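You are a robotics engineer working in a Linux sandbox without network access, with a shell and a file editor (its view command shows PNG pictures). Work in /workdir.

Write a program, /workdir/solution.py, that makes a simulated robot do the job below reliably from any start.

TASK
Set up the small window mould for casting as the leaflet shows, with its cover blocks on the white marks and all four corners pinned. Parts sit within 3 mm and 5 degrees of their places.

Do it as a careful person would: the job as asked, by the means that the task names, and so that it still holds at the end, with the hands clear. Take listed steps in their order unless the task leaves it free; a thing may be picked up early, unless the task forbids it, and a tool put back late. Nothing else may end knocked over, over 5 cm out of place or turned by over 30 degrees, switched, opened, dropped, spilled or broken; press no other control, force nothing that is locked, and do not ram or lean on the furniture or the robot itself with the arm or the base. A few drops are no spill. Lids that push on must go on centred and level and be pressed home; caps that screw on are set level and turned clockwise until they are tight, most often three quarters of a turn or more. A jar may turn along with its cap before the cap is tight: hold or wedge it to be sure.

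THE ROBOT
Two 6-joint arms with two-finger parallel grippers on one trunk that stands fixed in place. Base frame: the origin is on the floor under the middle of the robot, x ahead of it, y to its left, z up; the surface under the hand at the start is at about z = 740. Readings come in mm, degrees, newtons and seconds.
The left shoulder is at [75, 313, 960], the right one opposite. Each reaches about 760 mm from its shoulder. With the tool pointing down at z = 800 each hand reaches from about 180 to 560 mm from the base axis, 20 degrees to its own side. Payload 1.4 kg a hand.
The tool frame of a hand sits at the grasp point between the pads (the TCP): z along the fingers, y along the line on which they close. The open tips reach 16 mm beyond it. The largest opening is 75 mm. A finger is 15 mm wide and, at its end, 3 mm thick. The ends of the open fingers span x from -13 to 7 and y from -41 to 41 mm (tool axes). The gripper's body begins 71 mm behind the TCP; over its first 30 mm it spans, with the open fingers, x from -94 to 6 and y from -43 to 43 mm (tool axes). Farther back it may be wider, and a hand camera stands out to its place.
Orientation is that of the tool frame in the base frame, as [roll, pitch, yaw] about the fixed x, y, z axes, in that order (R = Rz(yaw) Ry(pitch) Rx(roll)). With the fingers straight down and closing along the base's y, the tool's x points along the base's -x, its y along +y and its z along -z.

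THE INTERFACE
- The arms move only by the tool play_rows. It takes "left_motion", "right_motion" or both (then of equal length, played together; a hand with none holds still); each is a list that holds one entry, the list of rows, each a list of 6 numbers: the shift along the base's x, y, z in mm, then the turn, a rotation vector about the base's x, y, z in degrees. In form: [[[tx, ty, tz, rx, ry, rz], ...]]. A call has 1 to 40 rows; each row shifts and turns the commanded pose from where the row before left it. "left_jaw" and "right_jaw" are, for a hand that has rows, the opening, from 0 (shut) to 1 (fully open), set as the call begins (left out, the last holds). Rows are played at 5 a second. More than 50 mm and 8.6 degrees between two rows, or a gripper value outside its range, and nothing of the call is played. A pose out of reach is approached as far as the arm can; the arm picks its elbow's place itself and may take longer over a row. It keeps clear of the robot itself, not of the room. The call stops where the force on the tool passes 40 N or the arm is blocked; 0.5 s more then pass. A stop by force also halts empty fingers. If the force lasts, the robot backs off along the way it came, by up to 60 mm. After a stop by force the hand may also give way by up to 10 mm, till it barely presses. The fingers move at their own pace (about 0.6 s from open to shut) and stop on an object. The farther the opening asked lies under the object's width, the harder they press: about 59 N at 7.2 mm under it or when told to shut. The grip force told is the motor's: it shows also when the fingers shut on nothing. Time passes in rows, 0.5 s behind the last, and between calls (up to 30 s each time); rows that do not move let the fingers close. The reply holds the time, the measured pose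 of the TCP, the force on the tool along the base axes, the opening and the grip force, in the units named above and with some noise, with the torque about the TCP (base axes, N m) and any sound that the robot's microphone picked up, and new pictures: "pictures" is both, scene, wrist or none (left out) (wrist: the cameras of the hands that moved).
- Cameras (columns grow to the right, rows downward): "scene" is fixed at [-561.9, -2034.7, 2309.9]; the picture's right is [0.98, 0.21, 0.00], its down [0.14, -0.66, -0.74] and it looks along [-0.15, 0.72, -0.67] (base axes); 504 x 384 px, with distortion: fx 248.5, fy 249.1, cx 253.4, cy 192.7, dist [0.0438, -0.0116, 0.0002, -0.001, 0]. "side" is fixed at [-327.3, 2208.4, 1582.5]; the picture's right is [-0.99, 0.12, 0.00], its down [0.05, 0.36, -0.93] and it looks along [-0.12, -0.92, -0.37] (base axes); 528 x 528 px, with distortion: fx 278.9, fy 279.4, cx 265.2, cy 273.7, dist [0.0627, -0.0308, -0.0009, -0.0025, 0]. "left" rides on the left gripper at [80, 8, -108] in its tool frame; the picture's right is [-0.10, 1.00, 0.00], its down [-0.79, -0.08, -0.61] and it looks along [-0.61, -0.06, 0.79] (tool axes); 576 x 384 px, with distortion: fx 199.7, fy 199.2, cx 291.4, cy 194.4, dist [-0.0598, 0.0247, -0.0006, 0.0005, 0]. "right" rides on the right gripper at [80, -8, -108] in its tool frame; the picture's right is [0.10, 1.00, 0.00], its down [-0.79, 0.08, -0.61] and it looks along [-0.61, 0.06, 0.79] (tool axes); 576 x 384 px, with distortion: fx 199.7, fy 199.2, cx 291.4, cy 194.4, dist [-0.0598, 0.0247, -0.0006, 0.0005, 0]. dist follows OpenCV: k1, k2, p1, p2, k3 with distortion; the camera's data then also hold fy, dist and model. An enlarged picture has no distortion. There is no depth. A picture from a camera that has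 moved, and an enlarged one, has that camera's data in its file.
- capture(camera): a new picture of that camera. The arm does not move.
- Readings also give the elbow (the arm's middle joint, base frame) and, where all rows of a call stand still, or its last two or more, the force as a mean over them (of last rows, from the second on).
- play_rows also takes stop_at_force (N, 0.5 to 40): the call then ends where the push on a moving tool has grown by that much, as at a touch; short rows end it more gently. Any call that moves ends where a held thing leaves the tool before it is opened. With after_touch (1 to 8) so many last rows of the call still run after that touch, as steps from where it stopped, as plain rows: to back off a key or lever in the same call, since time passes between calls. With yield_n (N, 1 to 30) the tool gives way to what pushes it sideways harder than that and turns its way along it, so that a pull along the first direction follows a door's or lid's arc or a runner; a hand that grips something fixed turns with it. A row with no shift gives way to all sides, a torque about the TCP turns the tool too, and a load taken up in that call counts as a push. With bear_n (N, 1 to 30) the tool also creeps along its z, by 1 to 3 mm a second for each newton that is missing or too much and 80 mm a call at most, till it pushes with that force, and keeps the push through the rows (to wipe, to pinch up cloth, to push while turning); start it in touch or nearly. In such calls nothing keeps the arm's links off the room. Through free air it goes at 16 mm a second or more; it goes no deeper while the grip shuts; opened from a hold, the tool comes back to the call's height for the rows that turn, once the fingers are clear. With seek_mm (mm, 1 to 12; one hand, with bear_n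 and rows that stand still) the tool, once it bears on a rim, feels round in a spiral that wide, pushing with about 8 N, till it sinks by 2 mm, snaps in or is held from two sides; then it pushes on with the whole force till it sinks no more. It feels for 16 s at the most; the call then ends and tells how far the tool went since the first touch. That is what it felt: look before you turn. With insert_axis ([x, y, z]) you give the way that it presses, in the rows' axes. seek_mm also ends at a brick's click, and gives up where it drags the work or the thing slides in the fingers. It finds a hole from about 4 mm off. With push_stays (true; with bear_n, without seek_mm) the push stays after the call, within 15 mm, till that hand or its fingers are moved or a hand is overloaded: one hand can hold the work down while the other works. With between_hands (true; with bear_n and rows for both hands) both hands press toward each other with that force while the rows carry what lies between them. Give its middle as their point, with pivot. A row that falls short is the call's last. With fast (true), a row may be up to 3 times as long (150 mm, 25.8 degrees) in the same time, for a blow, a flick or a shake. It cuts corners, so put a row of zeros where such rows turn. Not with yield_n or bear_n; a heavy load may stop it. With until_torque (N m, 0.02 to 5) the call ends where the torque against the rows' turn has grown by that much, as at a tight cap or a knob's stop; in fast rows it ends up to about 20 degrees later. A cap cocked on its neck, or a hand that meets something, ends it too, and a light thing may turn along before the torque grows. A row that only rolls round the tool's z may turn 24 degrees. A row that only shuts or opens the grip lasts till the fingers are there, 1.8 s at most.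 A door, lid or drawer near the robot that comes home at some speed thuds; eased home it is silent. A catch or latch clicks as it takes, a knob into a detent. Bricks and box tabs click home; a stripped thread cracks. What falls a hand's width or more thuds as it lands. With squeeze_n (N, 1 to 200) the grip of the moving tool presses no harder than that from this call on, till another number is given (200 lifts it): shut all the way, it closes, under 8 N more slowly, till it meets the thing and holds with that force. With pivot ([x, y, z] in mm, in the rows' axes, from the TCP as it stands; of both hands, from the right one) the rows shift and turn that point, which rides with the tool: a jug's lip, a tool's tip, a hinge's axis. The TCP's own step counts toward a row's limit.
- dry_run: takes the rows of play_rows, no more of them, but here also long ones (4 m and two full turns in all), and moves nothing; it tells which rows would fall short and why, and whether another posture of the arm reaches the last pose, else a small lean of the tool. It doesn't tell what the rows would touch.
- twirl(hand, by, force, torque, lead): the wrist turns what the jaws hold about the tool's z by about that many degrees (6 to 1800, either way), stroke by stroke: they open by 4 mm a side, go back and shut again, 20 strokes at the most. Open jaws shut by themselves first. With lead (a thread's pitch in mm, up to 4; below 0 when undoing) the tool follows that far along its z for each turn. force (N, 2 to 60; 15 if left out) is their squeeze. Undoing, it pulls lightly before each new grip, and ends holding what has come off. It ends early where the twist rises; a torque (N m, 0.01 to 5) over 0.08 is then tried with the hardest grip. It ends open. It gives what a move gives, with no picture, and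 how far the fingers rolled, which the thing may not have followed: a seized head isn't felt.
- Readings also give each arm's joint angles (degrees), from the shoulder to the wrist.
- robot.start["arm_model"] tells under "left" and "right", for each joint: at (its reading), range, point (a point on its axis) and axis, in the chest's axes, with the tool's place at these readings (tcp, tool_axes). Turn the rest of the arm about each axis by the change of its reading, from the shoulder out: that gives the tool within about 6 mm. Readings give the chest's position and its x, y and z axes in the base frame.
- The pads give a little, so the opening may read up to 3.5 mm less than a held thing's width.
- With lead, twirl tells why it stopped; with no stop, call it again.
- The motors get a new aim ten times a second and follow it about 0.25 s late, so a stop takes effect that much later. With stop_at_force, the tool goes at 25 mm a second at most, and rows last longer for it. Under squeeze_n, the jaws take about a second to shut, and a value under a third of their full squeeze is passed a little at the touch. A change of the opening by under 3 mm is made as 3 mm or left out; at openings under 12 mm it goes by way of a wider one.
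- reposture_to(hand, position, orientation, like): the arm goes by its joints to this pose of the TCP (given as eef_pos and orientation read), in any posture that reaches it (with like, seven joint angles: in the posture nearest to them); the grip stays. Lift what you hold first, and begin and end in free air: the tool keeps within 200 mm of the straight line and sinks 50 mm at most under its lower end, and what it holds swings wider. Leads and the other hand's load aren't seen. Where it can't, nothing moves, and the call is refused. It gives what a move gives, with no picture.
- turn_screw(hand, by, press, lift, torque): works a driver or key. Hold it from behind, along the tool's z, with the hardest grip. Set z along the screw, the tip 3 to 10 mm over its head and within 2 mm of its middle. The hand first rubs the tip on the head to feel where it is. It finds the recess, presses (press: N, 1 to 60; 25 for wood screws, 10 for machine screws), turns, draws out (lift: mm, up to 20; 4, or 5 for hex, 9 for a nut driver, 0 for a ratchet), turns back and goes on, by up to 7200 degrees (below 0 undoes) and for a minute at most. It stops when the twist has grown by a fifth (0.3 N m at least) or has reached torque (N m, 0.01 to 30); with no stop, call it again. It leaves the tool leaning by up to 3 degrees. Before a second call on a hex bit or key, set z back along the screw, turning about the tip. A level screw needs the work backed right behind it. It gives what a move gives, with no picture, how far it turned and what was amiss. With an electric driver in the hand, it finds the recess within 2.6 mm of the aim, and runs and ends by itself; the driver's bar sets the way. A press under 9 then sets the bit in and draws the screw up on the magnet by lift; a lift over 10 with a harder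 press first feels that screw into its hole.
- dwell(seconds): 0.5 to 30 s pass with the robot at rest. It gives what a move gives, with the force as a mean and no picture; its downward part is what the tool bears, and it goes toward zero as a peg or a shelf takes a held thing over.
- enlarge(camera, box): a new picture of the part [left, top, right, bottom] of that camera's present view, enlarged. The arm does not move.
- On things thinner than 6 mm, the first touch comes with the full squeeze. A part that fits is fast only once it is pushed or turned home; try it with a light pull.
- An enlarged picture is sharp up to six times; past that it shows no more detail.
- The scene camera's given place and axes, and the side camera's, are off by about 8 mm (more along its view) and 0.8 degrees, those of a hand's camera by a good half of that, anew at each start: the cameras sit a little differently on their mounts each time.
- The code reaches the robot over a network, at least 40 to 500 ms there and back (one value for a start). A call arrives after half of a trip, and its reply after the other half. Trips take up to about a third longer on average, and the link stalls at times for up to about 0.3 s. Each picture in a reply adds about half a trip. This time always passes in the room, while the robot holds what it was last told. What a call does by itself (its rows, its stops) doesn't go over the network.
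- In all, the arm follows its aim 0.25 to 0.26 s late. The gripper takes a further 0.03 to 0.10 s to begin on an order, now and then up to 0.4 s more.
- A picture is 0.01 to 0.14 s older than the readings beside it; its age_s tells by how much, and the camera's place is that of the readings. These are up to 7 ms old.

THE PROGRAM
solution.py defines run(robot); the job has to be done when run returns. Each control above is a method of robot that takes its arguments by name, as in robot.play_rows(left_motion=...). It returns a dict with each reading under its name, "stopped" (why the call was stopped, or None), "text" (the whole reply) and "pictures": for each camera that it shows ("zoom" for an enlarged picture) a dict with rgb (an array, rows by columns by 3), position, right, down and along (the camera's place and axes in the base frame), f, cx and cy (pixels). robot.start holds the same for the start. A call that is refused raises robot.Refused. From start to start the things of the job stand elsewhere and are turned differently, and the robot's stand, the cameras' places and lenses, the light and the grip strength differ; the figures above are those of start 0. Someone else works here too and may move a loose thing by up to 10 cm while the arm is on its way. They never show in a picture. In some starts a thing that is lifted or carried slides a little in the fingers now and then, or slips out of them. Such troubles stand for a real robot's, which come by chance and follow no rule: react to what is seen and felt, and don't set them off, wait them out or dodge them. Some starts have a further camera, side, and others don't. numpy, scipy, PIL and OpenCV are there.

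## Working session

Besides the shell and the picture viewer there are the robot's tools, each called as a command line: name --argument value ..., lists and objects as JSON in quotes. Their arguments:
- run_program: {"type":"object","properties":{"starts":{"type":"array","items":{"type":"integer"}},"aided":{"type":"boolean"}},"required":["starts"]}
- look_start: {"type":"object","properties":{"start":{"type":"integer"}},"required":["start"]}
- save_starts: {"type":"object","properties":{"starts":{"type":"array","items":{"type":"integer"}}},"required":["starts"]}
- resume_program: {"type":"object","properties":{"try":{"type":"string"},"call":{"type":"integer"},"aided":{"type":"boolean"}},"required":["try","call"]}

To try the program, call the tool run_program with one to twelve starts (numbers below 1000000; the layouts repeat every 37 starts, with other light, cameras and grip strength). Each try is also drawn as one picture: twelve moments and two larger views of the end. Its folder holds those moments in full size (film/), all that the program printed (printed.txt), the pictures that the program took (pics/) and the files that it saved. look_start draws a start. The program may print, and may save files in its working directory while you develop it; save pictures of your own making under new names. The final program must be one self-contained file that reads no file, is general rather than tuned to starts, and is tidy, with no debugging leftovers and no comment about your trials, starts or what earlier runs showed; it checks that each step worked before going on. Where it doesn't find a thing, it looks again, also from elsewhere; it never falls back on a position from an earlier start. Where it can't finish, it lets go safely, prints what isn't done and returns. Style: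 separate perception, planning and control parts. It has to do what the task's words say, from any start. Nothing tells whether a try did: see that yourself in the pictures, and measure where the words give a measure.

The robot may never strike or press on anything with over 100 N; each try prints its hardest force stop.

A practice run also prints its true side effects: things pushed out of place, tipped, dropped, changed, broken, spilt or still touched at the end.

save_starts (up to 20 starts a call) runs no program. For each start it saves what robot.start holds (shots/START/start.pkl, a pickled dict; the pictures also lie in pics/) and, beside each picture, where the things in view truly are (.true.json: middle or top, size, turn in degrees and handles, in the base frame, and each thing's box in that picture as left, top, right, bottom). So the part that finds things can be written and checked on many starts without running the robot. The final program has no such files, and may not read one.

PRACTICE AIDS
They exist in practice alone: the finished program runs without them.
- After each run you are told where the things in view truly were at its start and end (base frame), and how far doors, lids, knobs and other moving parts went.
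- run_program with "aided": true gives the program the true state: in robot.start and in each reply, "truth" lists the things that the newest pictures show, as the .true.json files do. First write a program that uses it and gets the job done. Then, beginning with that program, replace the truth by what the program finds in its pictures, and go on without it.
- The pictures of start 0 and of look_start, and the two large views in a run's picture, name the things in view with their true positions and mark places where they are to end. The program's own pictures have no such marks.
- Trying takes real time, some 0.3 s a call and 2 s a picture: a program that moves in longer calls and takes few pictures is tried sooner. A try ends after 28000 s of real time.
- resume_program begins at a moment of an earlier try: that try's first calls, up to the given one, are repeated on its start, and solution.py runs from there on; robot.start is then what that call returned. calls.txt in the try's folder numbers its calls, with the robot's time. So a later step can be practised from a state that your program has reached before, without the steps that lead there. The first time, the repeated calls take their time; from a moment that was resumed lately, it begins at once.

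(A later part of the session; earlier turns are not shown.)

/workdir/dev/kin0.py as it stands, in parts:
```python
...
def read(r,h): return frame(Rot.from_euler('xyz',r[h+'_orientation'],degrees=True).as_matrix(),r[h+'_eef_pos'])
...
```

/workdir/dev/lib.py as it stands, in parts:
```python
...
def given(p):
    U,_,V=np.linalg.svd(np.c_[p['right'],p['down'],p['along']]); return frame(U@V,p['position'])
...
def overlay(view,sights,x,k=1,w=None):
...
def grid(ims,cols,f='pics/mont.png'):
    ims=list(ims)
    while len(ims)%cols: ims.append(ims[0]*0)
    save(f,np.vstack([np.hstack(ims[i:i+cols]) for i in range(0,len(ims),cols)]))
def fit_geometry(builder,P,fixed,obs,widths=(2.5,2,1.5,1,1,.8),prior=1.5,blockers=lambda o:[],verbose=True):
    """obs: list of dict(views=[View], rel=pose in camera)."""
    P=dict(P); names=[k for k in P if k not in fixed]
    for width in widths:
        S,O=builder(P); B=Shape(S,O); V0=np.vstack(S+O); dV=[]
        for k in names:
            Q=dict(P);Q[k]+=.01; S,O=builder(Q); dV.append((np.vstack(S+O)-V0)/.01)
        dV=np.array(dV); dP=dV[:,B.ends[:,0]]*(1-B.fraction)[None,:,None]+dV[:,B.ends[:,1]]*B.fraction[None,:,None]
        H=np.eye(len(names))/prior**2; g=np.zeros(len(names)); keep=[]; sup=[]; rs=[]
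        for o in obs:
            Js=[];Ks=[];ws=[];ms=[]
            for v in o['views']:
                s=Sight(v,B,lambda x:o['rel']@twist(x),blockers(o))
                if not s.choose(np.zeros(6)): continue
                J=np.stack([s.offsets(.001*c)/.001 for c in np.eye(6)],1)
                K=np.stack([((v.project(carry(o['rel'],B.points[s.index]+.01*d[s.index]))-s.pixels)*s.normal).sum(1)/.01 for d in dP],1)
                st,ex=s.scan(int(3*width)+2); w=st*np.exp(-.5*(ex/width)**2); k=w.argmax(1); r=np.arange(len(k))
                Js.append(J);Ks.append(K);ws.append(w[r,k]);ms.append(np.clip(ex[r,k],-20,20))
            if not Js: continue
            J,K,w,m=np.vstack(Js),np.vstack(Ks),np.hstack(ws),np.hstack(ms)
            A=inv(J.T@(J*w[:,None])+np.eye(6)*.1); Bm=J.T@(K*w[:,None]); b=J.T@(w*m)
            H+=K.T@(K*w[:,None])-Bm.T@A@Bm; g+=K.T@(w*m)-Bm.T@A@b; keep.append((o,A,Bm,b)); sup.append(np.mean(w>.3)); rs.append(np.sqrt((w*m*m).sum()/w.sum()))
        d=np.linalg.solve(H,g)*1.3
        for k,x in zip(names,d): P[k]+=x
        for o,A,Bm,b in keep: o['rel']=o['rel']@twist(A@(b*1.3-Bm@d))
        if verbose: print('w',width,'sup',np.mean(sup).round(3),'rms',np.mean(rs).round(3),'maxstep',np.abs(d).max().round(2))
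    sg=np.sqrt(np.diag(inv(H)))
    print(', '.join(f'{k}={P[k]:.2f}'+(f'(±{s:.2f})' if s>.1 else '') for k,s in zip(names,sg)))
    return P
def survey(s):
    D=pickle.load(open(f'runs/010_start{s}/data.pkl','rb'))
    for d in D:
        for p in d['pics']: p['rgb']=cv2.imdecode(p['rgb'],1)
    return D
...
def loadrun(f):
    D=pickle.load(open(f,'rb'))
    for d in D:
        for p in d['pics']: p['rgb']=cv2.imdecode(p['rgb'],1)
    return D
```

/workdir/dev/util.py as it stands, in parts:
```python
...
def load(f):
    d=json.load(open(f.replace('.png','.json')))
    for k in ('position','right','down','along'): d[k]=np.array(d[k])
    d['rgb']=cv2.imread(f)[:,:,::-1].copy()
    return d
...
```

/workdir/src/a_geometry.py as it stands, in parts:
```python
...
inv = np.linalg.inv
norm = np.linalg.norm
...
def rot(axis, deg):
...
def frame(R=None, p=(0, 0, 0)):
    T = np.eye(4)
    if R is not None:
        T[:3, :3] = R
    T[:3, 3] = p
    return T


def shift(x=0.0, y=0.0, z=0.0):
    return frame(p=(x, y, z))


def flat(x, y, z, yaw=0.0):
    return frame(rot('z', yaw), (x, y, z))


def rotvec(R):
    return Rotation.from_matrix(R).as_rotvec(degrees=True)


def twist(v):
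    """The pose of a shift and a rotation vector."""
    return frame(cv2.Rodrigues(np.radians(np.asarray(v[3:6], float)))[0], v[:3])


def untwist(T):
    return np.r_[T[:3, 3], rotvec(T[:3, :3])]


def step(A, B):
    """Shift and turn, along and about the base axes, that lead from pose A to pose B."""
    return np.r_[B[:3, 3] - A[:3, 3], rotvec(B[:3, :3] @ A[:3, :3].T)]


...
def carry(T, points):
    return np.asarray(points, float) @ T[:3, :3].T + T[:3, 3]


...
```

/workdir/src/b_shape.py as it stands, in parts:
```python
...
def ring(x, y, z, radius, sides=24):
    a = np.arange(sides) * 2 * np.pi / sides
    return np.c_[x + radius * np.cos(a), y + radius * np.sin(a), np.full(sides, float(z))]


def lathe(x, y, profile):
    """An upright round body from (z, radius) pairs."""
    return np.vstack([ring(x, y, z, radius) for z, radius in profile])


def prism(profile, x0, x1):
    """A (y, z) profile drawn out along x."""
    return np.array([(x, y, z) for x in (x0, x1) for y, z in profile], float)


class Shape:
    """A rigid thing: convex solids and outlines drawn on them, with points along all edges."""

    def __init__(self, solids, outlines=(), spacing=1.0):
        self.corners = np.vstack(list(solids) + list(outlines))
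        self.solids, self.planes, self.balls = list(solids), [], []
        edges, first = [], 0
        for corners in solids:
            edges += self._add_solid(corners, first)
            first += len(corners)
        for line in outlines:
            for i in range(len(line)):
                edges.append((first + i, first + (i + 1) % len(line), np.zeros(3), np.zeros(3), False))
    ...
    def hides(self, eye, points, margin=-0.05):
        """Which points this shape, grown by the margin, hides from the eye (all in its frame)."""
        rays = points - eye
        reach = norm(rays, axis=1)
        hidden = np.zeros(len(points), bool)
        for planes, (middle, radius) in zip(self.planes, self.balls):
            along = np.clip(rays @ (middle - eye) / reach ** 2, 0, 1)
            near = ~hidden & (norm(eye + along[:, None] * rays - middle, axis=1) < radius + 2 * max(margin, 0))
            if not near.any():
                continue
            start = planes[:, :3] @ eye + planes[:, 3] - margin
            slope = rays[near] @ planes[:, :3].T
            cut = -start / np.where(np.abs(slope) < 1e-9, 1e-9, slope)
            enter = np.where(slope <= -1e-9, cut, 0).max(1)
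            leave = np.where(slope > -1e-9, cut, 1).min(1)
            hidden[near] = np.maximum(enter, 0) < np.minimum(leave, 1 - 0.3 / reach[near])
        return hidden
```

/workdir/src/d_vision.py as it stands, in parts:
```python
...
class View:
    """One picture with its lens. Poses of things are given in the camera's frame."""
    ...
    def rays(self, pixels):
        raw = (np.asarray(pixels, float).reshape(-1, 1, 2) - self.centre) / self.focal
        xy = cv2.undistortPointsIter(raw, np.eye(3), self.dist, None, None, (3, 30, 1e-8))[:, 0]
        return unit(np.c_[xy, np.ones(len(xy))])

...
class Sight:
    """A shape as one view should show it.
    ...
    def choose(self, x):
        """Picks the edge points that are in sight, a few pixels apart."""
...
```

```bash
cd /workdir; export OMP_NUM_THREADS=1; python - <<'EOF'
import re
s=open('src/b_shape.py').read()
s=s.replace('''    """A rigid thing: convex solids and outlines drawn on them, with points along all edges."""

    def __init__(self, solids, outlines=(), spacing=1.0):
        self.corners''','''    """A rigid thing: convex solids, outlines drawn on them and upright bores, with points along all edges.

    A bore is (index of its solid, x, y, lower z, upper z, radius).
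    """

    def __init__(self, solids, outlines=(), bores=(), spacing=1.0):
        self.bores = bores
        outlines = list(outlines) + [ring(x, y, z, radius) for _, x, y, *ends, radius in bores for z in ends]
        self.corners''')
s=s.replace('''        for planes, (middle, radius) in zip(self.planes, self.balls):
            along = np.clip(rays @ (middle - eye) / reach ** 2, 0, 1)
            near = ~hidden & (norm(eye + along[:, None] * rays - middle, axis=1) < radius + 2 * max(margin, 0))
            if not near.any():
''','''        for solid, (planes, (middle, radius)) in enumerate(zip(self.planes, self.balls)):
            along = np.clip(rays @ (middle - eye) / reach ** 2, 0, 1)
            near = ~hidden & (norm(eye + along[:, None] * rays - middle, axis=1) < radius + 2 * max(margin, 0))
            for _, x, y, *ends, bore in (b for b in self.bores if b[0] == solid):
                cuts = [eye[:2] + rays[:, :2] * (z - eye[2]) / np.minimum(rays[:, 2:], -1e-6) for z in ends]
                near &= np.maximum(*(norm(cut - (x, y), axis=1) for cut in cuts)) > bore - margin
            if not near.any():
''')
open('src/b_shape.py','w').write(s)
s=open('src/a_geometry.py').read()
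s=s.replace('''def rotvec(R):
    return Rotation.from_matrix(R).as_rotvec(degrees=True)
''','''def rotvec(R):
    return np.degrees(Rotation.from_matrix(R).as_rotvec())
''').replace('''    return np.r_[T[:3, 3], rotvec(T[:3, :3])]''','''    return np.concatenate([T[..., :3, 3], rotvec(T[..., :3, :3])], -1)''')
open('src/a_geometry.py','w').write(s)
EOF
cat > src/e_arm.py <<'EOF'
# ============================================================================ the arm's model

LINKS = (((60, -300, 960), 2), ((20, 0, 0), 1), ((0, 0, 264), 1), ((-60, 0, 245), 1), ((0, 0, 74), 0), ((0, 0, 0), 1))
FLANGE = frame(rot('x', -90), (44, 166.3, 0))
LIMITS = np.array([(-145, 170), (-85, 115), (21, 172), (-86, 86), (4, 176), (-116, 116)], float)
LINK_MASSES = ((1, 1.47, (0, 0, 132)), (2, 1.0, (-55, 0, 122)), (3, 0.47, (-20, 0, 55)), (4, 0.4, (0, 0, 0)),
               (5, 0.9, (4, 76, 0)))
MIRROR = np.outer([1, -1, 1, 1], [1, -1, 1, 1])
SIDES = ('left', 'right')


def link_frames(q):
    """The frames of the right arm's six links for joint angles q (any leading dimensions)."""
    cos, sin = np.cos(np.radians(q)), np.sin(np.radians(q))
    T, frames = np.eye(4), []
    for j, (place, axis) in enumerate(LINKS):
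        A = np.tile(frame(p=place), q.shape[:-1] + (1, 1))
        a, b = (axis + 1) % 3, (axis + 2) % 3
        A[..., a, a], A[..., b, b], A[..., b, a], A[..., a, b] = cos[..., j], cos[..., j], sin[..., j], -sin[..., j]
        T = T @ A
        frames.append(T)
    return frames


def sided(side, T):
    """The left arm is the mirror image of the right one."""
    return T * MIRROR if side == 'left' else T


def forward(side, q):
    return sided(side, link_frames(q)[-1] @ FLANGE)


def backward(side, T):
    """Joint angles, elbow up, for tool poses; NaN where the arm is too short."""
    T = sided(side, T)
    wrist = T[..., :3, 3] - 44 * T[..., :3, 0] - 166.3 * T[..., :3, 2] - LINKS[0][0]
    q1 = np.arctan2(wrist[..., 1], wrist[..., 0])
    (xx, xy, xz), (zx, zy, zz) = ((np.cos(q1) * v[..., 0] + np.sin(q1) * v[..., 1],
                                   np.cos(q1) * v[..., 1] - np.sin(q1) * v[..., 0], v[..., 2])
                                  for v in (T[..., 0], T[..., 2]))
    q5 = np.arccos(np.clip(zy, -1, 1))
    pitch = np.arctan2(zx, zz) % (2 * np.pi)
    q6 = np.arctan2(np.sin(q5) * xy - np.cos(q5) * (np.sin(pitch) * xx + np.cos(pitch) * xz),
                    np.cos(pitch) * xx - np.sin(pitch) * xz)
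    out = np.hypot(wrist[..., 0], wrist[..., 1]) - 20 - 74 * np.sin(pitch)
    up = wrist[..., 2] - 74 * np.cos(pitch)
    upper, fore = 264, np.hypot(60, 245)
    bend = (out ** 2 + up ** 2 - upper ** 2 - fore ** 2) / (2 * upper * fore)
    bend = np.where(np.abs(bend) < 1, np.arccos(np.clip(bend, -1, 1)), np.nan)
    q2 = np.arctan2(out, up) - np.arctan2(fore * np.sin(bend), upper + fore * np.cos(bend))
    q3 = bend + np.arctan2(60, 245)
    return np.degrees(np.stack([q1, q2, q3, pitch - q2 - q3, q5, q6], -1))


def slack(q):
    """How many degrees the joints are from their nearest limit; very negative if out of reach."""
    return np.nan_to_num(np.minimum(q - LIMITS[:, 0], LIMITS[:, 1] - q), nan=-99).min(-1)


def gravity_torques(q, masses):
    """N m on each joint from masses given as (link, kg, place on that link)."""
    frames = link_frames(q)
    torques = np.zeros(q.shape)
    for link, mass, place in masses:
        centre = frames[link][..., :3, :] @ np.r_[place, 1.0]
        for j in range(1, link + 1):
            arm, axis = centre - frames[j][..., :3, 3], frames[j][..., :3, LINKS[j][1]]
            torques[..., j] += 0.00981 * mass * (axis[..., 1] * arm[..., 0] - axis[..., 0] * arm[..., 1])
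    return torques


class ArmModel:
    """Where an arm's tool and camera truly are in the mould's frame, learnt from pictures of the mould.

    The unknowns: the shoulder's place, each joint's zero, flex under torque and gain, the camera's seat.
    """

    SPREAD = np.r_[30, 30, 8, 1, 1, 5, 0.3, 1.5, 1.5, 4, 3, 7, 0.01, 0.08, 0.12, 0.5, 1, 1,
                   0.2, 0.5, 0.5, 0.5, 0.5, 0.3, 4, 4, 4, 0.5, 0.5, 0.5]
    PLAY = np.array([0.08, 0.05, 0.05, 0.1, 0.15, 0.15])
    MID_ANGLES, MID_TORQUES = np.array([0, 40, 80, 50, 90, 0]), np.array([0, 9, 6, 0.3, 0, 0])

    def __init__(self, side, camera_seat):
        self.side, self.nominal_seat = side, camera_seat
        self.shoulder = sided(side, frame(p=LINKS[0][0]))
        self.robot_place = np.eye(4)
        self.x, self.cov = np.zeros(len(self.SPREAD)), np.diag(self.SPREAD ** 2)
        self.sightings = []
        self.seat_mean, self.seat_root = np.zeros(6), np.diag(1 / self.SPREAD[24:])

    def _stand(self, x):
        return self.robot_place @ self.shoulder @ twist(x[:6]) @ inv(self.shoulder)

    def _bend(self, q, x, load):
        torques = gravity_torques(q, LINK_MASSES) + load - self.MID_TORQUES
        return x[6:12] + x[12:18] * torques + x[18:24] * (q - self.MID_ANGLES) / 50

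    @property
    def stand(self):
        """The robot's base frame in the mould's frame."""
        return self._stand(self.x)

    @property
    def seat(self):
        """The camera's pose in the tool's frame."""
        return self.nominal_seat @ twist(self.x[24:])

    def tool(self, q, load=0.0, x=None):
        x = self.x if x is None else x
        return self._stand(x) @ forward(self.side, q + self._bend(q, x, load))

    def camera(self, q, load=0.0, x=None):
        x = self.x if x is None else x
        return self.tool(q, load, x) @ self.nominal_seat @ twist(x[24:])

    def joints(self, T, load=0.0):
        """The joint readings at which the tool truly has pose T."""
        true = backward(self.side, inv(self.stand) @ T)
        return true - self._bend(true - self._bend(true, self.x, load), self.x, load)

    def _slopes(self, q, load):
        back = inv(self.camera(q, load))
        return np.stack([untwist(back @ self.camera(q, load, self.x + 0.01 * d)) / 0.01 for d in np.eye(len(self.x))], -1)

    def _play(self, q):
        back = inv(self.camera(q))
        J = untwist(back @ self.camera(q + np.diag(self.PLAY)))
        return J.T @ J + np.diag([0.2, 0.2, 0.2, 0.04, 0.04, 0.04]) ** 2

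    def camera_spread(self, q):
        """Covariance of the camera's pose, as a twist in its own frame."""
        J = self._slopes(q, 0.0)
        return J @ self.cov @ J.T + self._play(q)

    def learn(self, q, load, camera, cov):
        """Takes in a camera pose that was measured against the mould."""
        root = inv(np.linalg.cholesky(cov + self._play(q)))
        self.sightings.append((q, load + np.zeros(6), camera, root))
        self.refit()

    def refit(self):
        qs, loads, cameras, roots = (np.array(column) for column in zip(*self.sightings))
        for _ in range(4 if len(qs) < 6 else 2):
            miss = (roots @ untwist(inv(self.camera(qs, loads)) @ cameras)[..., None])[..., 0]
            weight = np.ones(len(qs)) if len(qs) < 6 else 1 / np.sqrt(1 + np.minimum((miss ** 2).sum(1), 400) / 20)
            J = (weight[:, None, None] * (roots @ self._slopes(qs, loads))).reshape(-1, len(self.x))
            prior = np.diag(1 / self.SPREAD)
            prior[24:, 24:] = self.seat_root
            self.cov = inv(J.T @ J + prior.T @ prior)
            pull = prior.T @ prior @ (np.r_[np.zeros(24), self.seat_mean] - self.x)
            self.x = self.x + self.cov @ (J.T @ (weight[:, None] * miss).ravel() + pull)


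EOF
cat > dev/b5.py <<'EOF'
import sys; sys.path.insert(0,'dev')
from b3 import *
V=pickle.load(open('dev/views0.pkl','rb')); P_,rels=pickle.load(open('dev/basefit.pkl','rb'))
for d,r in zip(V,rels): r=r.copy(); r[:3,3]*=.9985; d['rel']=r
def models():
    out={}
    for h in SIDES:
        S=[d for i,d in enumerate(V) if d['h']==h and i!=21]
        m=ArmModel(h,inv(read(S[0]['r'],h))@given(S[0]['pics'][0])); m.robot_place=inv(flat(340,135,745,5))
        for d in S:
            q=backward(h,read(d['r'],h)); C=inv(d['rel']); t=time.time()
            e=step(m.camera(q)@inv(m.seat),C@inv(m.seat)); sg=np.sqrt(np.diag(m.camera_spread(q)))
            m.learn(q,0,C,np.diag([.15,.15,.15,.04,.04,.04])**2)
            if __name__=='__main__': print(h,e,sg,round(time.time()-t,2))
        out[h]=m
        if __name__=='__main__': print(m.x.reshape(5,6)); print(np.abs(m.joints(m.tool(q))-q).max())
    return out
if __name__=='__main__':
    models()
    for s in SURVEYED:
        D=survey(s); print(s,max(np.abs(backward(d['h'],read(d['r'],d['h']))-joints(d['r'],d['h'])).max() for d in D).round(2),end='; ')
EOF
python dev/b5.py
```

```text
left [ 8.94 -3.55  6.44  0.33  5.47 -2.5 ] [35.63 36.13 32.64  3.3   6.42  7.39] 0.09
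left [-6.1  -5.67 -2.04 -0.14 -4.21  0.98] [9.05 5.46 7.39 1.11 1.34 1.88] 0.1
left [-0.87 -3.81 -0.64 -0.24 -0.05  0.08] [3.83 3.55 2.73 0.79 0.87 0.55] 0.1
left [ 1.27 -1.87 -0.21 -0.13 -0.23 -0.06] [1.33 0.8  0.86 0.21 0.29 0.35] 0.1
left [-0.6   0.86  0.   -0.31  0.19 -0.05] [1.19 1.   0.87 0.28 0.21 0.29] 0.1
left [ 1.06 -0.04  0.13 -0.06 -0.17  0.13] [0.71 0.69 0.8  0.22 0.21 0.23] 0.06
left [ 2.94 -0.98  0.88  0.07 -0.17 -0.17] [0.64 0.56 0.6  0.19 0.19 0.19] 0.06
left [-1.31 -0.96 -0.33 -0.01 -0.01 -0.17] [0.68 0.83 0.93 0.24 0.2  0.2 ] 0.06
left [-0.03  0.64  0.69  0.02 -0.38 -0.11] [1.18 0.61 0.73 0.2  0.16 0.31] 0.06
left [ 0.2  -0.11 -0.07 -0.09 -0.27 -0.1 ] [0.68 0.52 0.64 0.19 0.16 0.21] 0.06
left [ 0.31 -0.04 -0.99  0.12  0.17  0.19] [0.59 0.67 0.73 0.2  0.19 0.2 ] 0.06
left [-0.23  0.13 -0.25 -0.05  0.11 -0.01] [0.62 0.53 0.69 0.2  0.2  0.19] 0.06
left [-0.43 -0.35  0.75  0.08 -0.21 -0.08] [0.55 0.41 0.5  0.15 0.17 0.19] 0.06
left [ 0.24  0.1   0.42 -0.14  0.24 -0.05] [0.56 0.5  0.56 0.17 0.2  0.19] 0.06
left [-0.06  1.15  0.95  0.09 -0.02  0.32] [0.53 0.43 0.5  0.16 0.19 0.19] 0.06
left [ 0.    0.77  0.02 -0.07  0.02  0.2 ] [0.53 0.42 0.53 0.16 0.17 0.18] 0.06
left [ 0.34 -0.33  0.7  -0.11  0.11 -0.08] [0.52 0.43 0.49 0.16 0.18 0.17] 0.06
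left [-0.05 -0.53  0.08  0.25 -0.25  0.07] [0.54 0.55 0.63 0.17 0.17 0.18] 0.06
left [-0.1  -0.63 -1.31  0.17  0.23 -0.23] [0.56 0.51 0.61 0.16 0.16 0.18] 0.06
left [ 0.03  0.34 -0.42 -0.01  0.21  0.06] [0.49 0.44 0.53 0.16 0.16 0.17] 0.06
left [ 0.25 -1.13 -0.21  0.06 -0.03 -0.25] [0.54 0.5  0.6  0.16 0.16 0.18] 0.06
[[ 16.06 -38.79  -3.23  -0.19  -1.12   5.49]
 [ -0.02   0.96  -0.11   4.48  -2.19  -8.2 ]
 [ -0.     0.04   0.04   0.61   0.63   0.07]
 [ -0.15   0.14   0.27   0.16  -0.16   0.04]
 [ -2.68   1.87  -3.39  -0.36   0.52   0.57]]
0.0015405970357562637
right [ 26.39 -13.    -6.23  -3.33   3.58  -1.16] [44.27 29.13 29.33  4.79  5.93  7.01] 0.09
right [ 4.19 -5.69  2.21  0.87  0.31  0.32] [4.6  6.71 4.   0.78 0.87 0.55] 0.09
right [ 2.23 -2.18 -0.48  1.32  0.48  0.27] [2.8  3.56 2.78 0.74 0.61 0.6 ] 0.1
right [-3.05 -2.2  -1.24 -0.37 -0.2   0.14] [1.81 2.01 1.37 0.39 0.37 0.33] 0.1
right [ 1.   -0.18  1.3  -0.13  0.21  0.2 ] [1.38 0.97 1.22 0.24 0.24 0.26] 0.1
right [ 0.24 -0.14  0.29 -0.36 -0.09  0.01] [0.77 0.63 0.69 0.18 0.21 0.21] 0.06
right [-2.8   0.99 -0.03 -0.12  0.11  0.36] [0.88 0.74 0.91 0.21 0.21 0.24] 0.06
right [-4.34 -0.01  0.8  -0.13 -0.81 -0.12] [0.93 0.59 0.73 0.19 0.22 0.24] 0.06
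right [-1.97  1.65 -0.11  0.04  0.05  0.26] [0.8  0.67 0.62 0.18 0.21 0.19] 0.06
right [-7.13 -0.61  1.07 -0.02 -0.95 -0.22] [0.87 0.63 0.68 0.19 0.22 0.24] 0.06
right [-1.3   1.79  0.12 -0.12  0.09  0.23] [0.8  0.68 0.79 0.17 0.21 0.22] 0.06
right [ 2.79 -0.88 -0.67 -0.07  0.04 -0.14] [0.67 0.65 0.6  0.18 0.2  0.19] 0.06
right [ 1.42 -0.47 -0.05  0.14  0.04 -0.21] [0.61 0.69 0.69 0.21 0.2  0.17] 0.06
right [-1.11  0.72  0.22 -0.06 -0.1   0.02] [0.7  0.49 0.47 0.14 0.19 0.17] 0.06
right [ 0.23 -0.47 -0.82  0.31 -0.02  0.24] [0.62 0.75 0.75 0.2  0.22 0.2 ] 0.06
right [ 0.75 -0.32 -0.35  0.15  0.02 -0.18] [0.67 0.62 0.65 0.17 0.19 0.19] 0.06
right [-0.97  1.14 -0.66 -0.14 -0.03  0.23] [0.75 0.47 0.47 0.14 0.18 0.17] 0.06
right [ 1.34 -0.83 -0.12 -0.04  0.03 -0.04] [0.68 0.68 0.82 0.19 0.18 0.21] 0.06
right [-1.15  1.38 -0.65  0.09  0.    0.02] [0.64 0.53 0.58 0.17 0.18 0.18] 0.06
right [ 1.71 -1.07  0.41  0.04 -0.02 -0.19] [0.64 0.61 0.75 0.19 0.18 0.19] 0.06
right [-0.46  0.97  0.1   0.    0.06  0.02] [0.77 0.55 0.7  0.18 0.17 0.2 ] 0.06
right [-0.12  0.68 -0.69  0.13  0.21  0.1 ] [0.62 0.56 0.74 0.18 0.16 0.2 ] 0.06
[[ 57.92 -38.59   0.67  -0.73  -0.06   5.22]
 [  0.02  -0.34   0.27   1.82   0.94   6.57]
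 [ -0.     0.02   0.03   0.05  -0.12   0.08]
 [ -0.15   0.14   0.14  -0.02   0.07  -0.03]
 [ -3.94   0.88   7.22  -0.26   0.06   0.25]]
1.2424673229816108e-05
0 0.16; 1 0.09; 3 0.13; 5 0.2; 8 0.14; 10 0.12; 12 0.17; 15 0.19; 16 0.18; 20 0.23; 30 0.12; 34 0.15; 
```

```bash
cd /workdir; export OMP_NUM_THREADS=1; python - <<'EOF'
s=open('dev/lib.py').read()
s=s.replace("S,O=builder(P); B=Shape(S,O); V0=np.vstack(S+O); dV=[]","B=Shape(*builder(P)); V0=B.corners; dV=[]").replace("S,O=builder(Q); dV.append((np.vstack(S+O)-V0)/.01)","dV.append((corners_of(*builder(Q))-V0)/.01)")
s+='''
def corners_of(S,O=(),bores=()): return np.vstack(list(S)+list(O)+[ring(x,y,z,r) for _,x,y,*e,r in bores for z in e])
'''
open('dev/lib.py','w').write(s)
EOF
cat > dev/b6.py <<'EOF'
import sys; sys.path.insert(0,'dev')
from b5 import *
M=models(); D=loadrun('runs/011_start0/data.pkl')
G=lambda p:type('o',(),p)
def block(p):
    g=G(p); return [prism([(s*g.b,0),(0,0),(s*g.b,g.h),(s*g.g,g.h),(0,g.h-g.d)],-g.a,g.a) for s in(1,-1)],[]
def pin(p):
    g=G(p); return [lathe(0,0,[(g.l,g.R),(g.L,g.R)]),lathe(0,0,[(0,g.t),(g.c,g.r),(g.l,g.r)])],[]
def longw(p):
    g=G(p); S=[box(-g.L,g.L,0,g.t,0,g.h),box(-g.L,g.L,0,g.w,0,g.f)]+[box(s*g.l0,s*g.L,0,g.lw,g.lz,g.h) for s in(1,-1)]
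    return S,[],[(1,s*g.dx,g.dy,0,g.f,g.dr) for s in(1,-1)]+[(2+i,s*g.px,g.py,g.lz,g.h,g.pr) for i,s in enumerate((1,-1))]
def shortw(p):
    g=G(p); S=[box(-g.L,g.L,0,g.w,g.tz,g.h),box(-g.l,g.l,0,g.t,0,g.tz),box(-g.fl,g.fl,0,g.fw,0,g.f)]
    return S,[],[(0,s*g.px,g.py,g.tz,g.h,g.pr) for s in(1,-1)]
def corefr(p):
    g=G(p); return [box(-g.a,g.a,s*g.b,s*(g.b-g.t),0,g.h) for s in(1,-1)]+[box(s*g.a,s*(g.a-g.t),-g.b,g.b,0,g.h) for s in(1,-1)]+[box(-g.c,g.c,-g.b,g.b,g.cz,g.ch)],[]
Wd=lambda x,y,z,yaw:flat(x-330,y-150,z-745,yaw)
lying=lambda x,y,yaw:Wd(x,y,749,yaw)@frame(rot('y',90))@shift(0,0,-23)
JOBS={'block':(block,dict(a=10,b=14,h=17,g=8,d=8),['b'],'block',[Wd(468,-134,740,119),Wd(469,-389,740,-109),Wd(503,-193,740,153)]),
 'pin':(pin,dict(L=46,l=28,R=9,r=4,c=8,t=1.5),['L'],'pin',[lying(563,276,94)@shift(0,0,23)@frame(rot('x',a))@shift(0,0,-23) for a in(0,180)]+[lying(405,652,-30)@shift(0,0,23)@frame(rot('x',a))@shift(0,0,-23) for a in(0,180)]+[lying(651,529,87)@shift(0,0,23)@frame(rot('x',a))@shift(0,0,-23) for a in(0,180)]),
 'long':(longw,dict(L=176,t=3,h=50,w=27,f=3,l0=150,lw=27,lz=47,dx=110,dy=15,dr=4.5,px=163,py=15,pr=4.7),['L'],'wall',[Wd(363,503,740,-4)@shift(0,-13.5,0),Wd(378,587,740,179)@shift(0,-13.5,0)]),
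 'short':(shortw,dict(L=139.5,w=26,tz=50,h=53,l=112,t=3,fl=112.01,fw=26.01,f=3,px=127.5,py=14,pr=4.7),['L'],'wall',[Wd(326,393,740,6)@shift(0,-13,0),Wd(320,448,740,0)@shift(0,-13,0)]),
 'frame':(corefr,dict(a=110,b=72.5,t=3,h=18,c=7,cz=8,ch=18),['a','ch'],'frame',[Wd(613,76,740,-91)])}
name=sys.argv[1]; builder,P0,fixed,tag,poses=JOBS[name]; Sh=Shape(*builder(P0)); obs=[]
for d in D:
    if d['tag']!=tag: continue
    h=d['h']; q=backward(h,read(d['r'],h)); C=M[h].camera(q); C0=given(d['pics'][0]); seat=M[h].seat
    vs=[]
    for p in d['pics'][1:] if tag!='wall' else d['pics'][1::2]:
        v=View(p); v.turn=inv(given(p))@C0; vs.append(v)
    for T in poses:
        rel=inv(C)@T
        ss=[Sight(v,Sh,lambda x,v=v:v.turn@rel@twist(x),[(GR,v.turn@inv(seat),3)]) for v in vs]
        if sum(s.choose(np.zeros(6)) for s in ss)<40: continue
        f=Fit(ss,[2,2,2,1,1,1.5] if name not in('pin',) else [2,2,2,2,2,.1]); print(name,f.count,round(f.support,2),f.x)
        if f.support>.35: obs.append(dict(views=vs,rel=rel@twist(f.x),seat=seat))
import lib
src=open('dev/lib.py').read(); src=src[src.index('def fit_geometry'):src.index('def survey')].replace("lambda x:o['rel']@twist(x),blockers(o)","lambda x:v.turn@o['rel']@twist(x),[(GR,v.turn@inv(o['seat']),3)]").replace("carry(o['rel'],","carry(v.turn@o['rel'],")
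exec(src)
P=fit_geometry(builder,P0,fixed,obs,widths=(5,4,3,2,1.5,1,1,.8) if name in('block','pin') else (2.5,2,1.5,1,1,.8),verbose=True)
Sh=Shape(*builder(P)); ims=[]
for o in obs[::max(1,len(obs)//6)][:6]:
    v=max(o['views'],key=lambda v:Sight(v,Sh,lambda x:v.turn@o['rel']).choose(0))
    ims.append(overlay(v,[Sight(v,Sh,lambda x:v.turn@o['rel'],[(GR,v.turn@inv(o['seat']),3)])],np.zeros(6)))
grid(ims,3,f'pics/fit_{name}.png')
EOF
for n in block pin long short frame; do python dev/b6.py $n | tail -2; done; python -c "
import cv2,numpy as np
cv2.imwrite('pics/mont.png',np.vstack([cv2.imread(f'pics/fit_{n}.png')[a:a+384] for n,a in (('block',0),('pin',0),('long',384),('short',0),('short',384))]))"
```

```text
w 0.8 sup 0.88 rms 0.348 maxstep 0.08
a=10.57, h=18.74, g=7.45, d=8.27
w 0.8 sup nan rms nan maxstep 0.0
l=28.00(±1.50), R=9.00(±1.50), r=4.00(±1.50), c=8.00(±1.50), t=1.50(±1.50)
w 0.8 sup 0.92 rms 0.285 maxstep 0.11
t=2.90, h=50.25(±0.12), w=25.17, f=2.79, l0=151.35, lw=27.18, lz=47.89(±0.13), dx=109.63, dy=15.16, dr=4.29, px=163.96, py=15.13, pr=4.74
w 0.8 sup 0.912 rms 0.35 maxstep 0.21
w=25.60, tz=51.11(±0.21), h=53.33(±0.21), l=112.06(±0.11), t=2.61(±0.19), fl=110.89(±0.11), fw=26.49(±0.16), f=3.32(±0.10), px=127.67, py=13.82, pr=4.61
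w 0.8 sup 0.928 rms 0.321 maxstep 0.19
b=73.19, t=2.83, h=17.97, c=7.75, cz=11.10
numpy/_core/fromnumeric.py:3860: RuntimeWarning: Mean of empty slice.
  return _methods._mean(a, axis=axis, dtype=dtype,
numpy/_core/_methods.py:144: RuntimeWarning: invalid value encountered in scalar divide
  ret = ret.dtype.type(ret / rcount)
Traceback (most recent call last):
  File "/workdir/dev/b6.py", line 45, in <module>
    grid(ims,3,f'pics/fit_{name}.png')
    ~~~~^^^^^^^^^^^^^^^^^^^^^^^^^^^^^^
  File "/workdir/dev/lib.py", line 25, in grid
    save(f,np.vstack([np.hstack(ims[i:i+cols]) for i in range(0,len(ims),cols)]))
           ~~~~~~~~~^^^^^^^^^^^^^^^^^^^^^^^^^^^^^^^^^^^^^^^^^^^^^^^^^^^^^^^^^^^^
ValueError: need at least one array to concatenate
[ WARN:0@0.035] global loadsave.cpp:275 findDecoder imread_('pics/fit_pin.png'): can't open/read file: check file path/integrity
Traceback (most recent call last):
  File "<string>", line 3, in <module>
    cv2.imwrite('pics/mont.png',np.vstack([cv2.imread(f'pics/fit_{n}.png')[a:a+384] for n,a in (('block',0),('pin',0),('long',384),('short',0),('short',384))]))
                                           ~~~~~~~~~~~~~~~~~~~~~~~~~~~~~~~^^^^^^^^^
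TypeError: 'NoneType' object is not subscriptable
```

View /workdir/pics/mont.png

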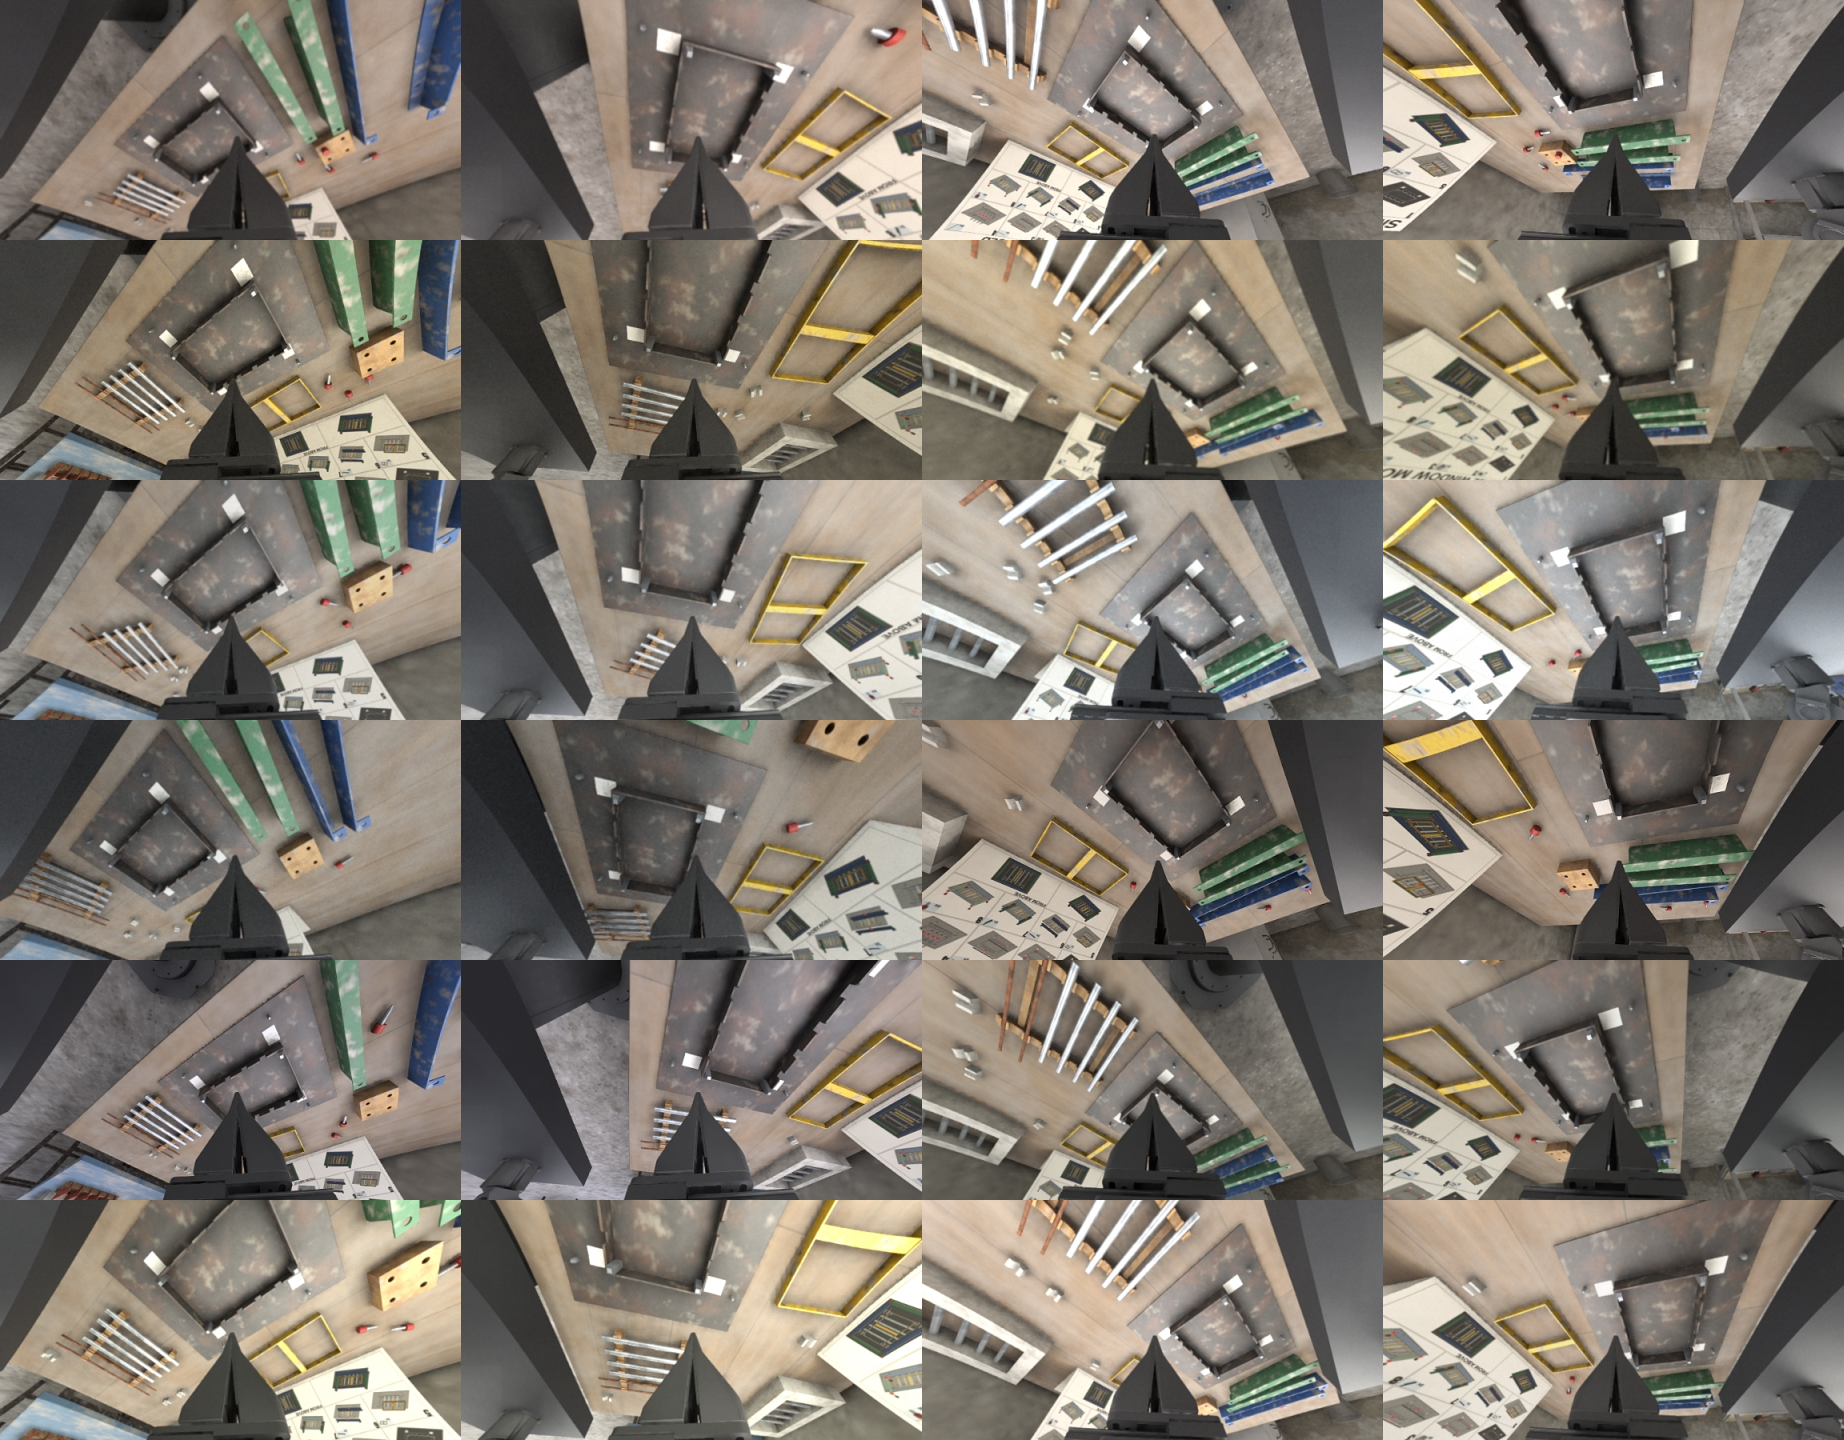

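```bash
cd /workdir; export OMP_NUM_THREADS=1; python - <<'EOF'
s=open('dev/b6.py').read()
a=s.index(" 'pin':(pin"); b=s.index(" 'long':(")
s=s[:a]+" 'pin':(pin,dict(L=46,l=28,R=9,r=4,c=8,t=1.5),['L'],'pin',[lying(x,y,yaw+a) for x,y,yaw in((563,276,94),(405,652,-30),(651,529,87)) for a in(0,90,180,270)]),\n"+s[b:]
s=s.replace("[prism([(s*g.b,0),(0,0),(s*g.b,g.h),(s*g.g,g.h),(0,g.h-g.d)],-g.a,g.a) for s in(1,-1)],[]","[prism([(s*g.b,0),(0,0),(s*g.bt,g.h),(s*g.g,g.h),(0,g.h-g.d)],-g.a,g.a) for s in(1,-1)],[]").replace("dict(a=10,b=14,h=17,g=8,d=8),['b']","dict(a=10,b=13.5,bt=13.5,h=17,g=7,d=8),['a']").replace("if f.support>.35","if f.support>(.35 if name!='pin' else .2)")
open('dev/b6.py','w').write(s)
EOF
python dev/b6.py block | tail -1; python dev/b6.py pin | grep -v '^w'; python -c "
import cv2,numpy as np
cv2.imwrite('pics/mont.png',np.vstack([cv2.imread(f'pics/fit_{n}.png')[a:a+384] for n,a in (('block',0),('pin',0),('long',384),('short',0))]))"
```

```text
b=13.95, bt=13.00, h=16.96, g=6.94, d=8.16
pin 152 0.15 [ 0.52  2.22 -2.53 -1.01 -1.27 -0.  ]
pin 147 0.35 [-0.65 -3.57 -2.43  1.39 -3.44  0.  ]
pin 169 0.17 [ 1.49 -0.17 -1.55 -0.27  1.33  0.  ]
pin 159 0.81 [ 0.96 -2.18  3.38 -0.16  1.23  0.  ]
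pin 169 0.17 [ 3.38 -1.72 -4.89  0.86 -2.36  0.  ]
pin 158 0.28 [-1.22 -5.85  0.62  0.48 -1.64  0.  ]
pin 155 0.15 [-1.25  2.66 -1.43  1.6  -0.27  0.  ]
pin 174 0.71 [-0.21 -1.92  1.58 -1.13  3.5   0.  ]
pin 158 0.17 [-0.48 -0.62 -0.66  1.62  0.16 -0.  ]
pin 155 0.34 [ 1.89 -4.58 -3.9   1.35  0.45  0.  ]
pin 179 0.17 [ 2.27  1.42 -4.62  0.29 -1.4   0.  ]
pin 167 0.63 [ 1.14 -0.89  2.96  0.92  2.56  0.  ]
pin 152 0.1 [-1.7  -1.03  4.75  1.93 -1.73 -0.  ]
pin 133 0.39 [-1.53 -4.31 -2.01 -1.54  2.94  0.  ]
pin 168 0.17 [ 0.24 -2.02  0.24  0.25  1.51 -0.  ]
pin 123 0.85 [-0.29 -2.1   0.81 -1.39 -1.21  0.  ]
pin 166 0.19 [ 0.32 -1.23 -4.48  1.51 -0.12 -0.  ]
pin 175 0.3 [ 3.45  3.46 -3.34  0.56  0.25  0.  ]
pin 151 0.17 [ 1.16  1.64 -0.05 -1.58  0.9   0.  ]
pin 151 0.8 [ 2.57  2.11 -4.17  0.19  1.1   0.  ]
pin 149 0.19 [ 3.46 -3.1   1.53 -3.82 -0.33 -0.  ]
pin 133 0.38 [ 0.46  2.47 -1.89 -0.52  1.75  0.  ]
pin 161 0.2 [ 2.51  2.71 -5.13 -0.88  0.18  0.  ]
pin 131 0.48 [ 0.87  2.79  0.39 -0.18  0.03 -0.  ]
pin 180 0.11 [ 1.49 -0.28 -0.39 -3.22 -1.3   0.  ]
pin 167 0.32 [ 4.06  2.1   1.05 -0.2   1.49  0.  ]
pin 158 0.17 [-1.79 -1.62 -1.94 -1.94 -0.76 -0.  ]
pin 155 0.68 [ 0.83  2.8  -3.05  2.52 -1.1   0.  ]
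pin 144 0.2 [ 3.2  -2.97  3.99 -1.87 -1.6   0.  ]
pin 156 0.1 [ 4.68 -2.64 -3.48  0.32  2.18 -0.  ]
pin 126 0.19 [-6.89 -2.71  0.59 -1.19  0.58 -0.  ]
pin 139 0.24 [-1.19  3.25  0.11 -2.41  4.6   0.  ]
pin 166 0.3 [-2.28 -2.32 -3.67  0.96  2.13 -0.  ]
pin 133 0.25 [ 0.46 -2.51  1.03  1.17 -1.07  0.  ]
pin 156 0.19 [-3.96 -1.74 -3.76  3.31 -4.24  0.  ]
pin 159 0.82 [ 1.36 -1.65  3.1   1.48 -1.12  0.  ]
l=29.26, R=8.95, r=4.00, c=7.87(±0.14), t=1.44
```

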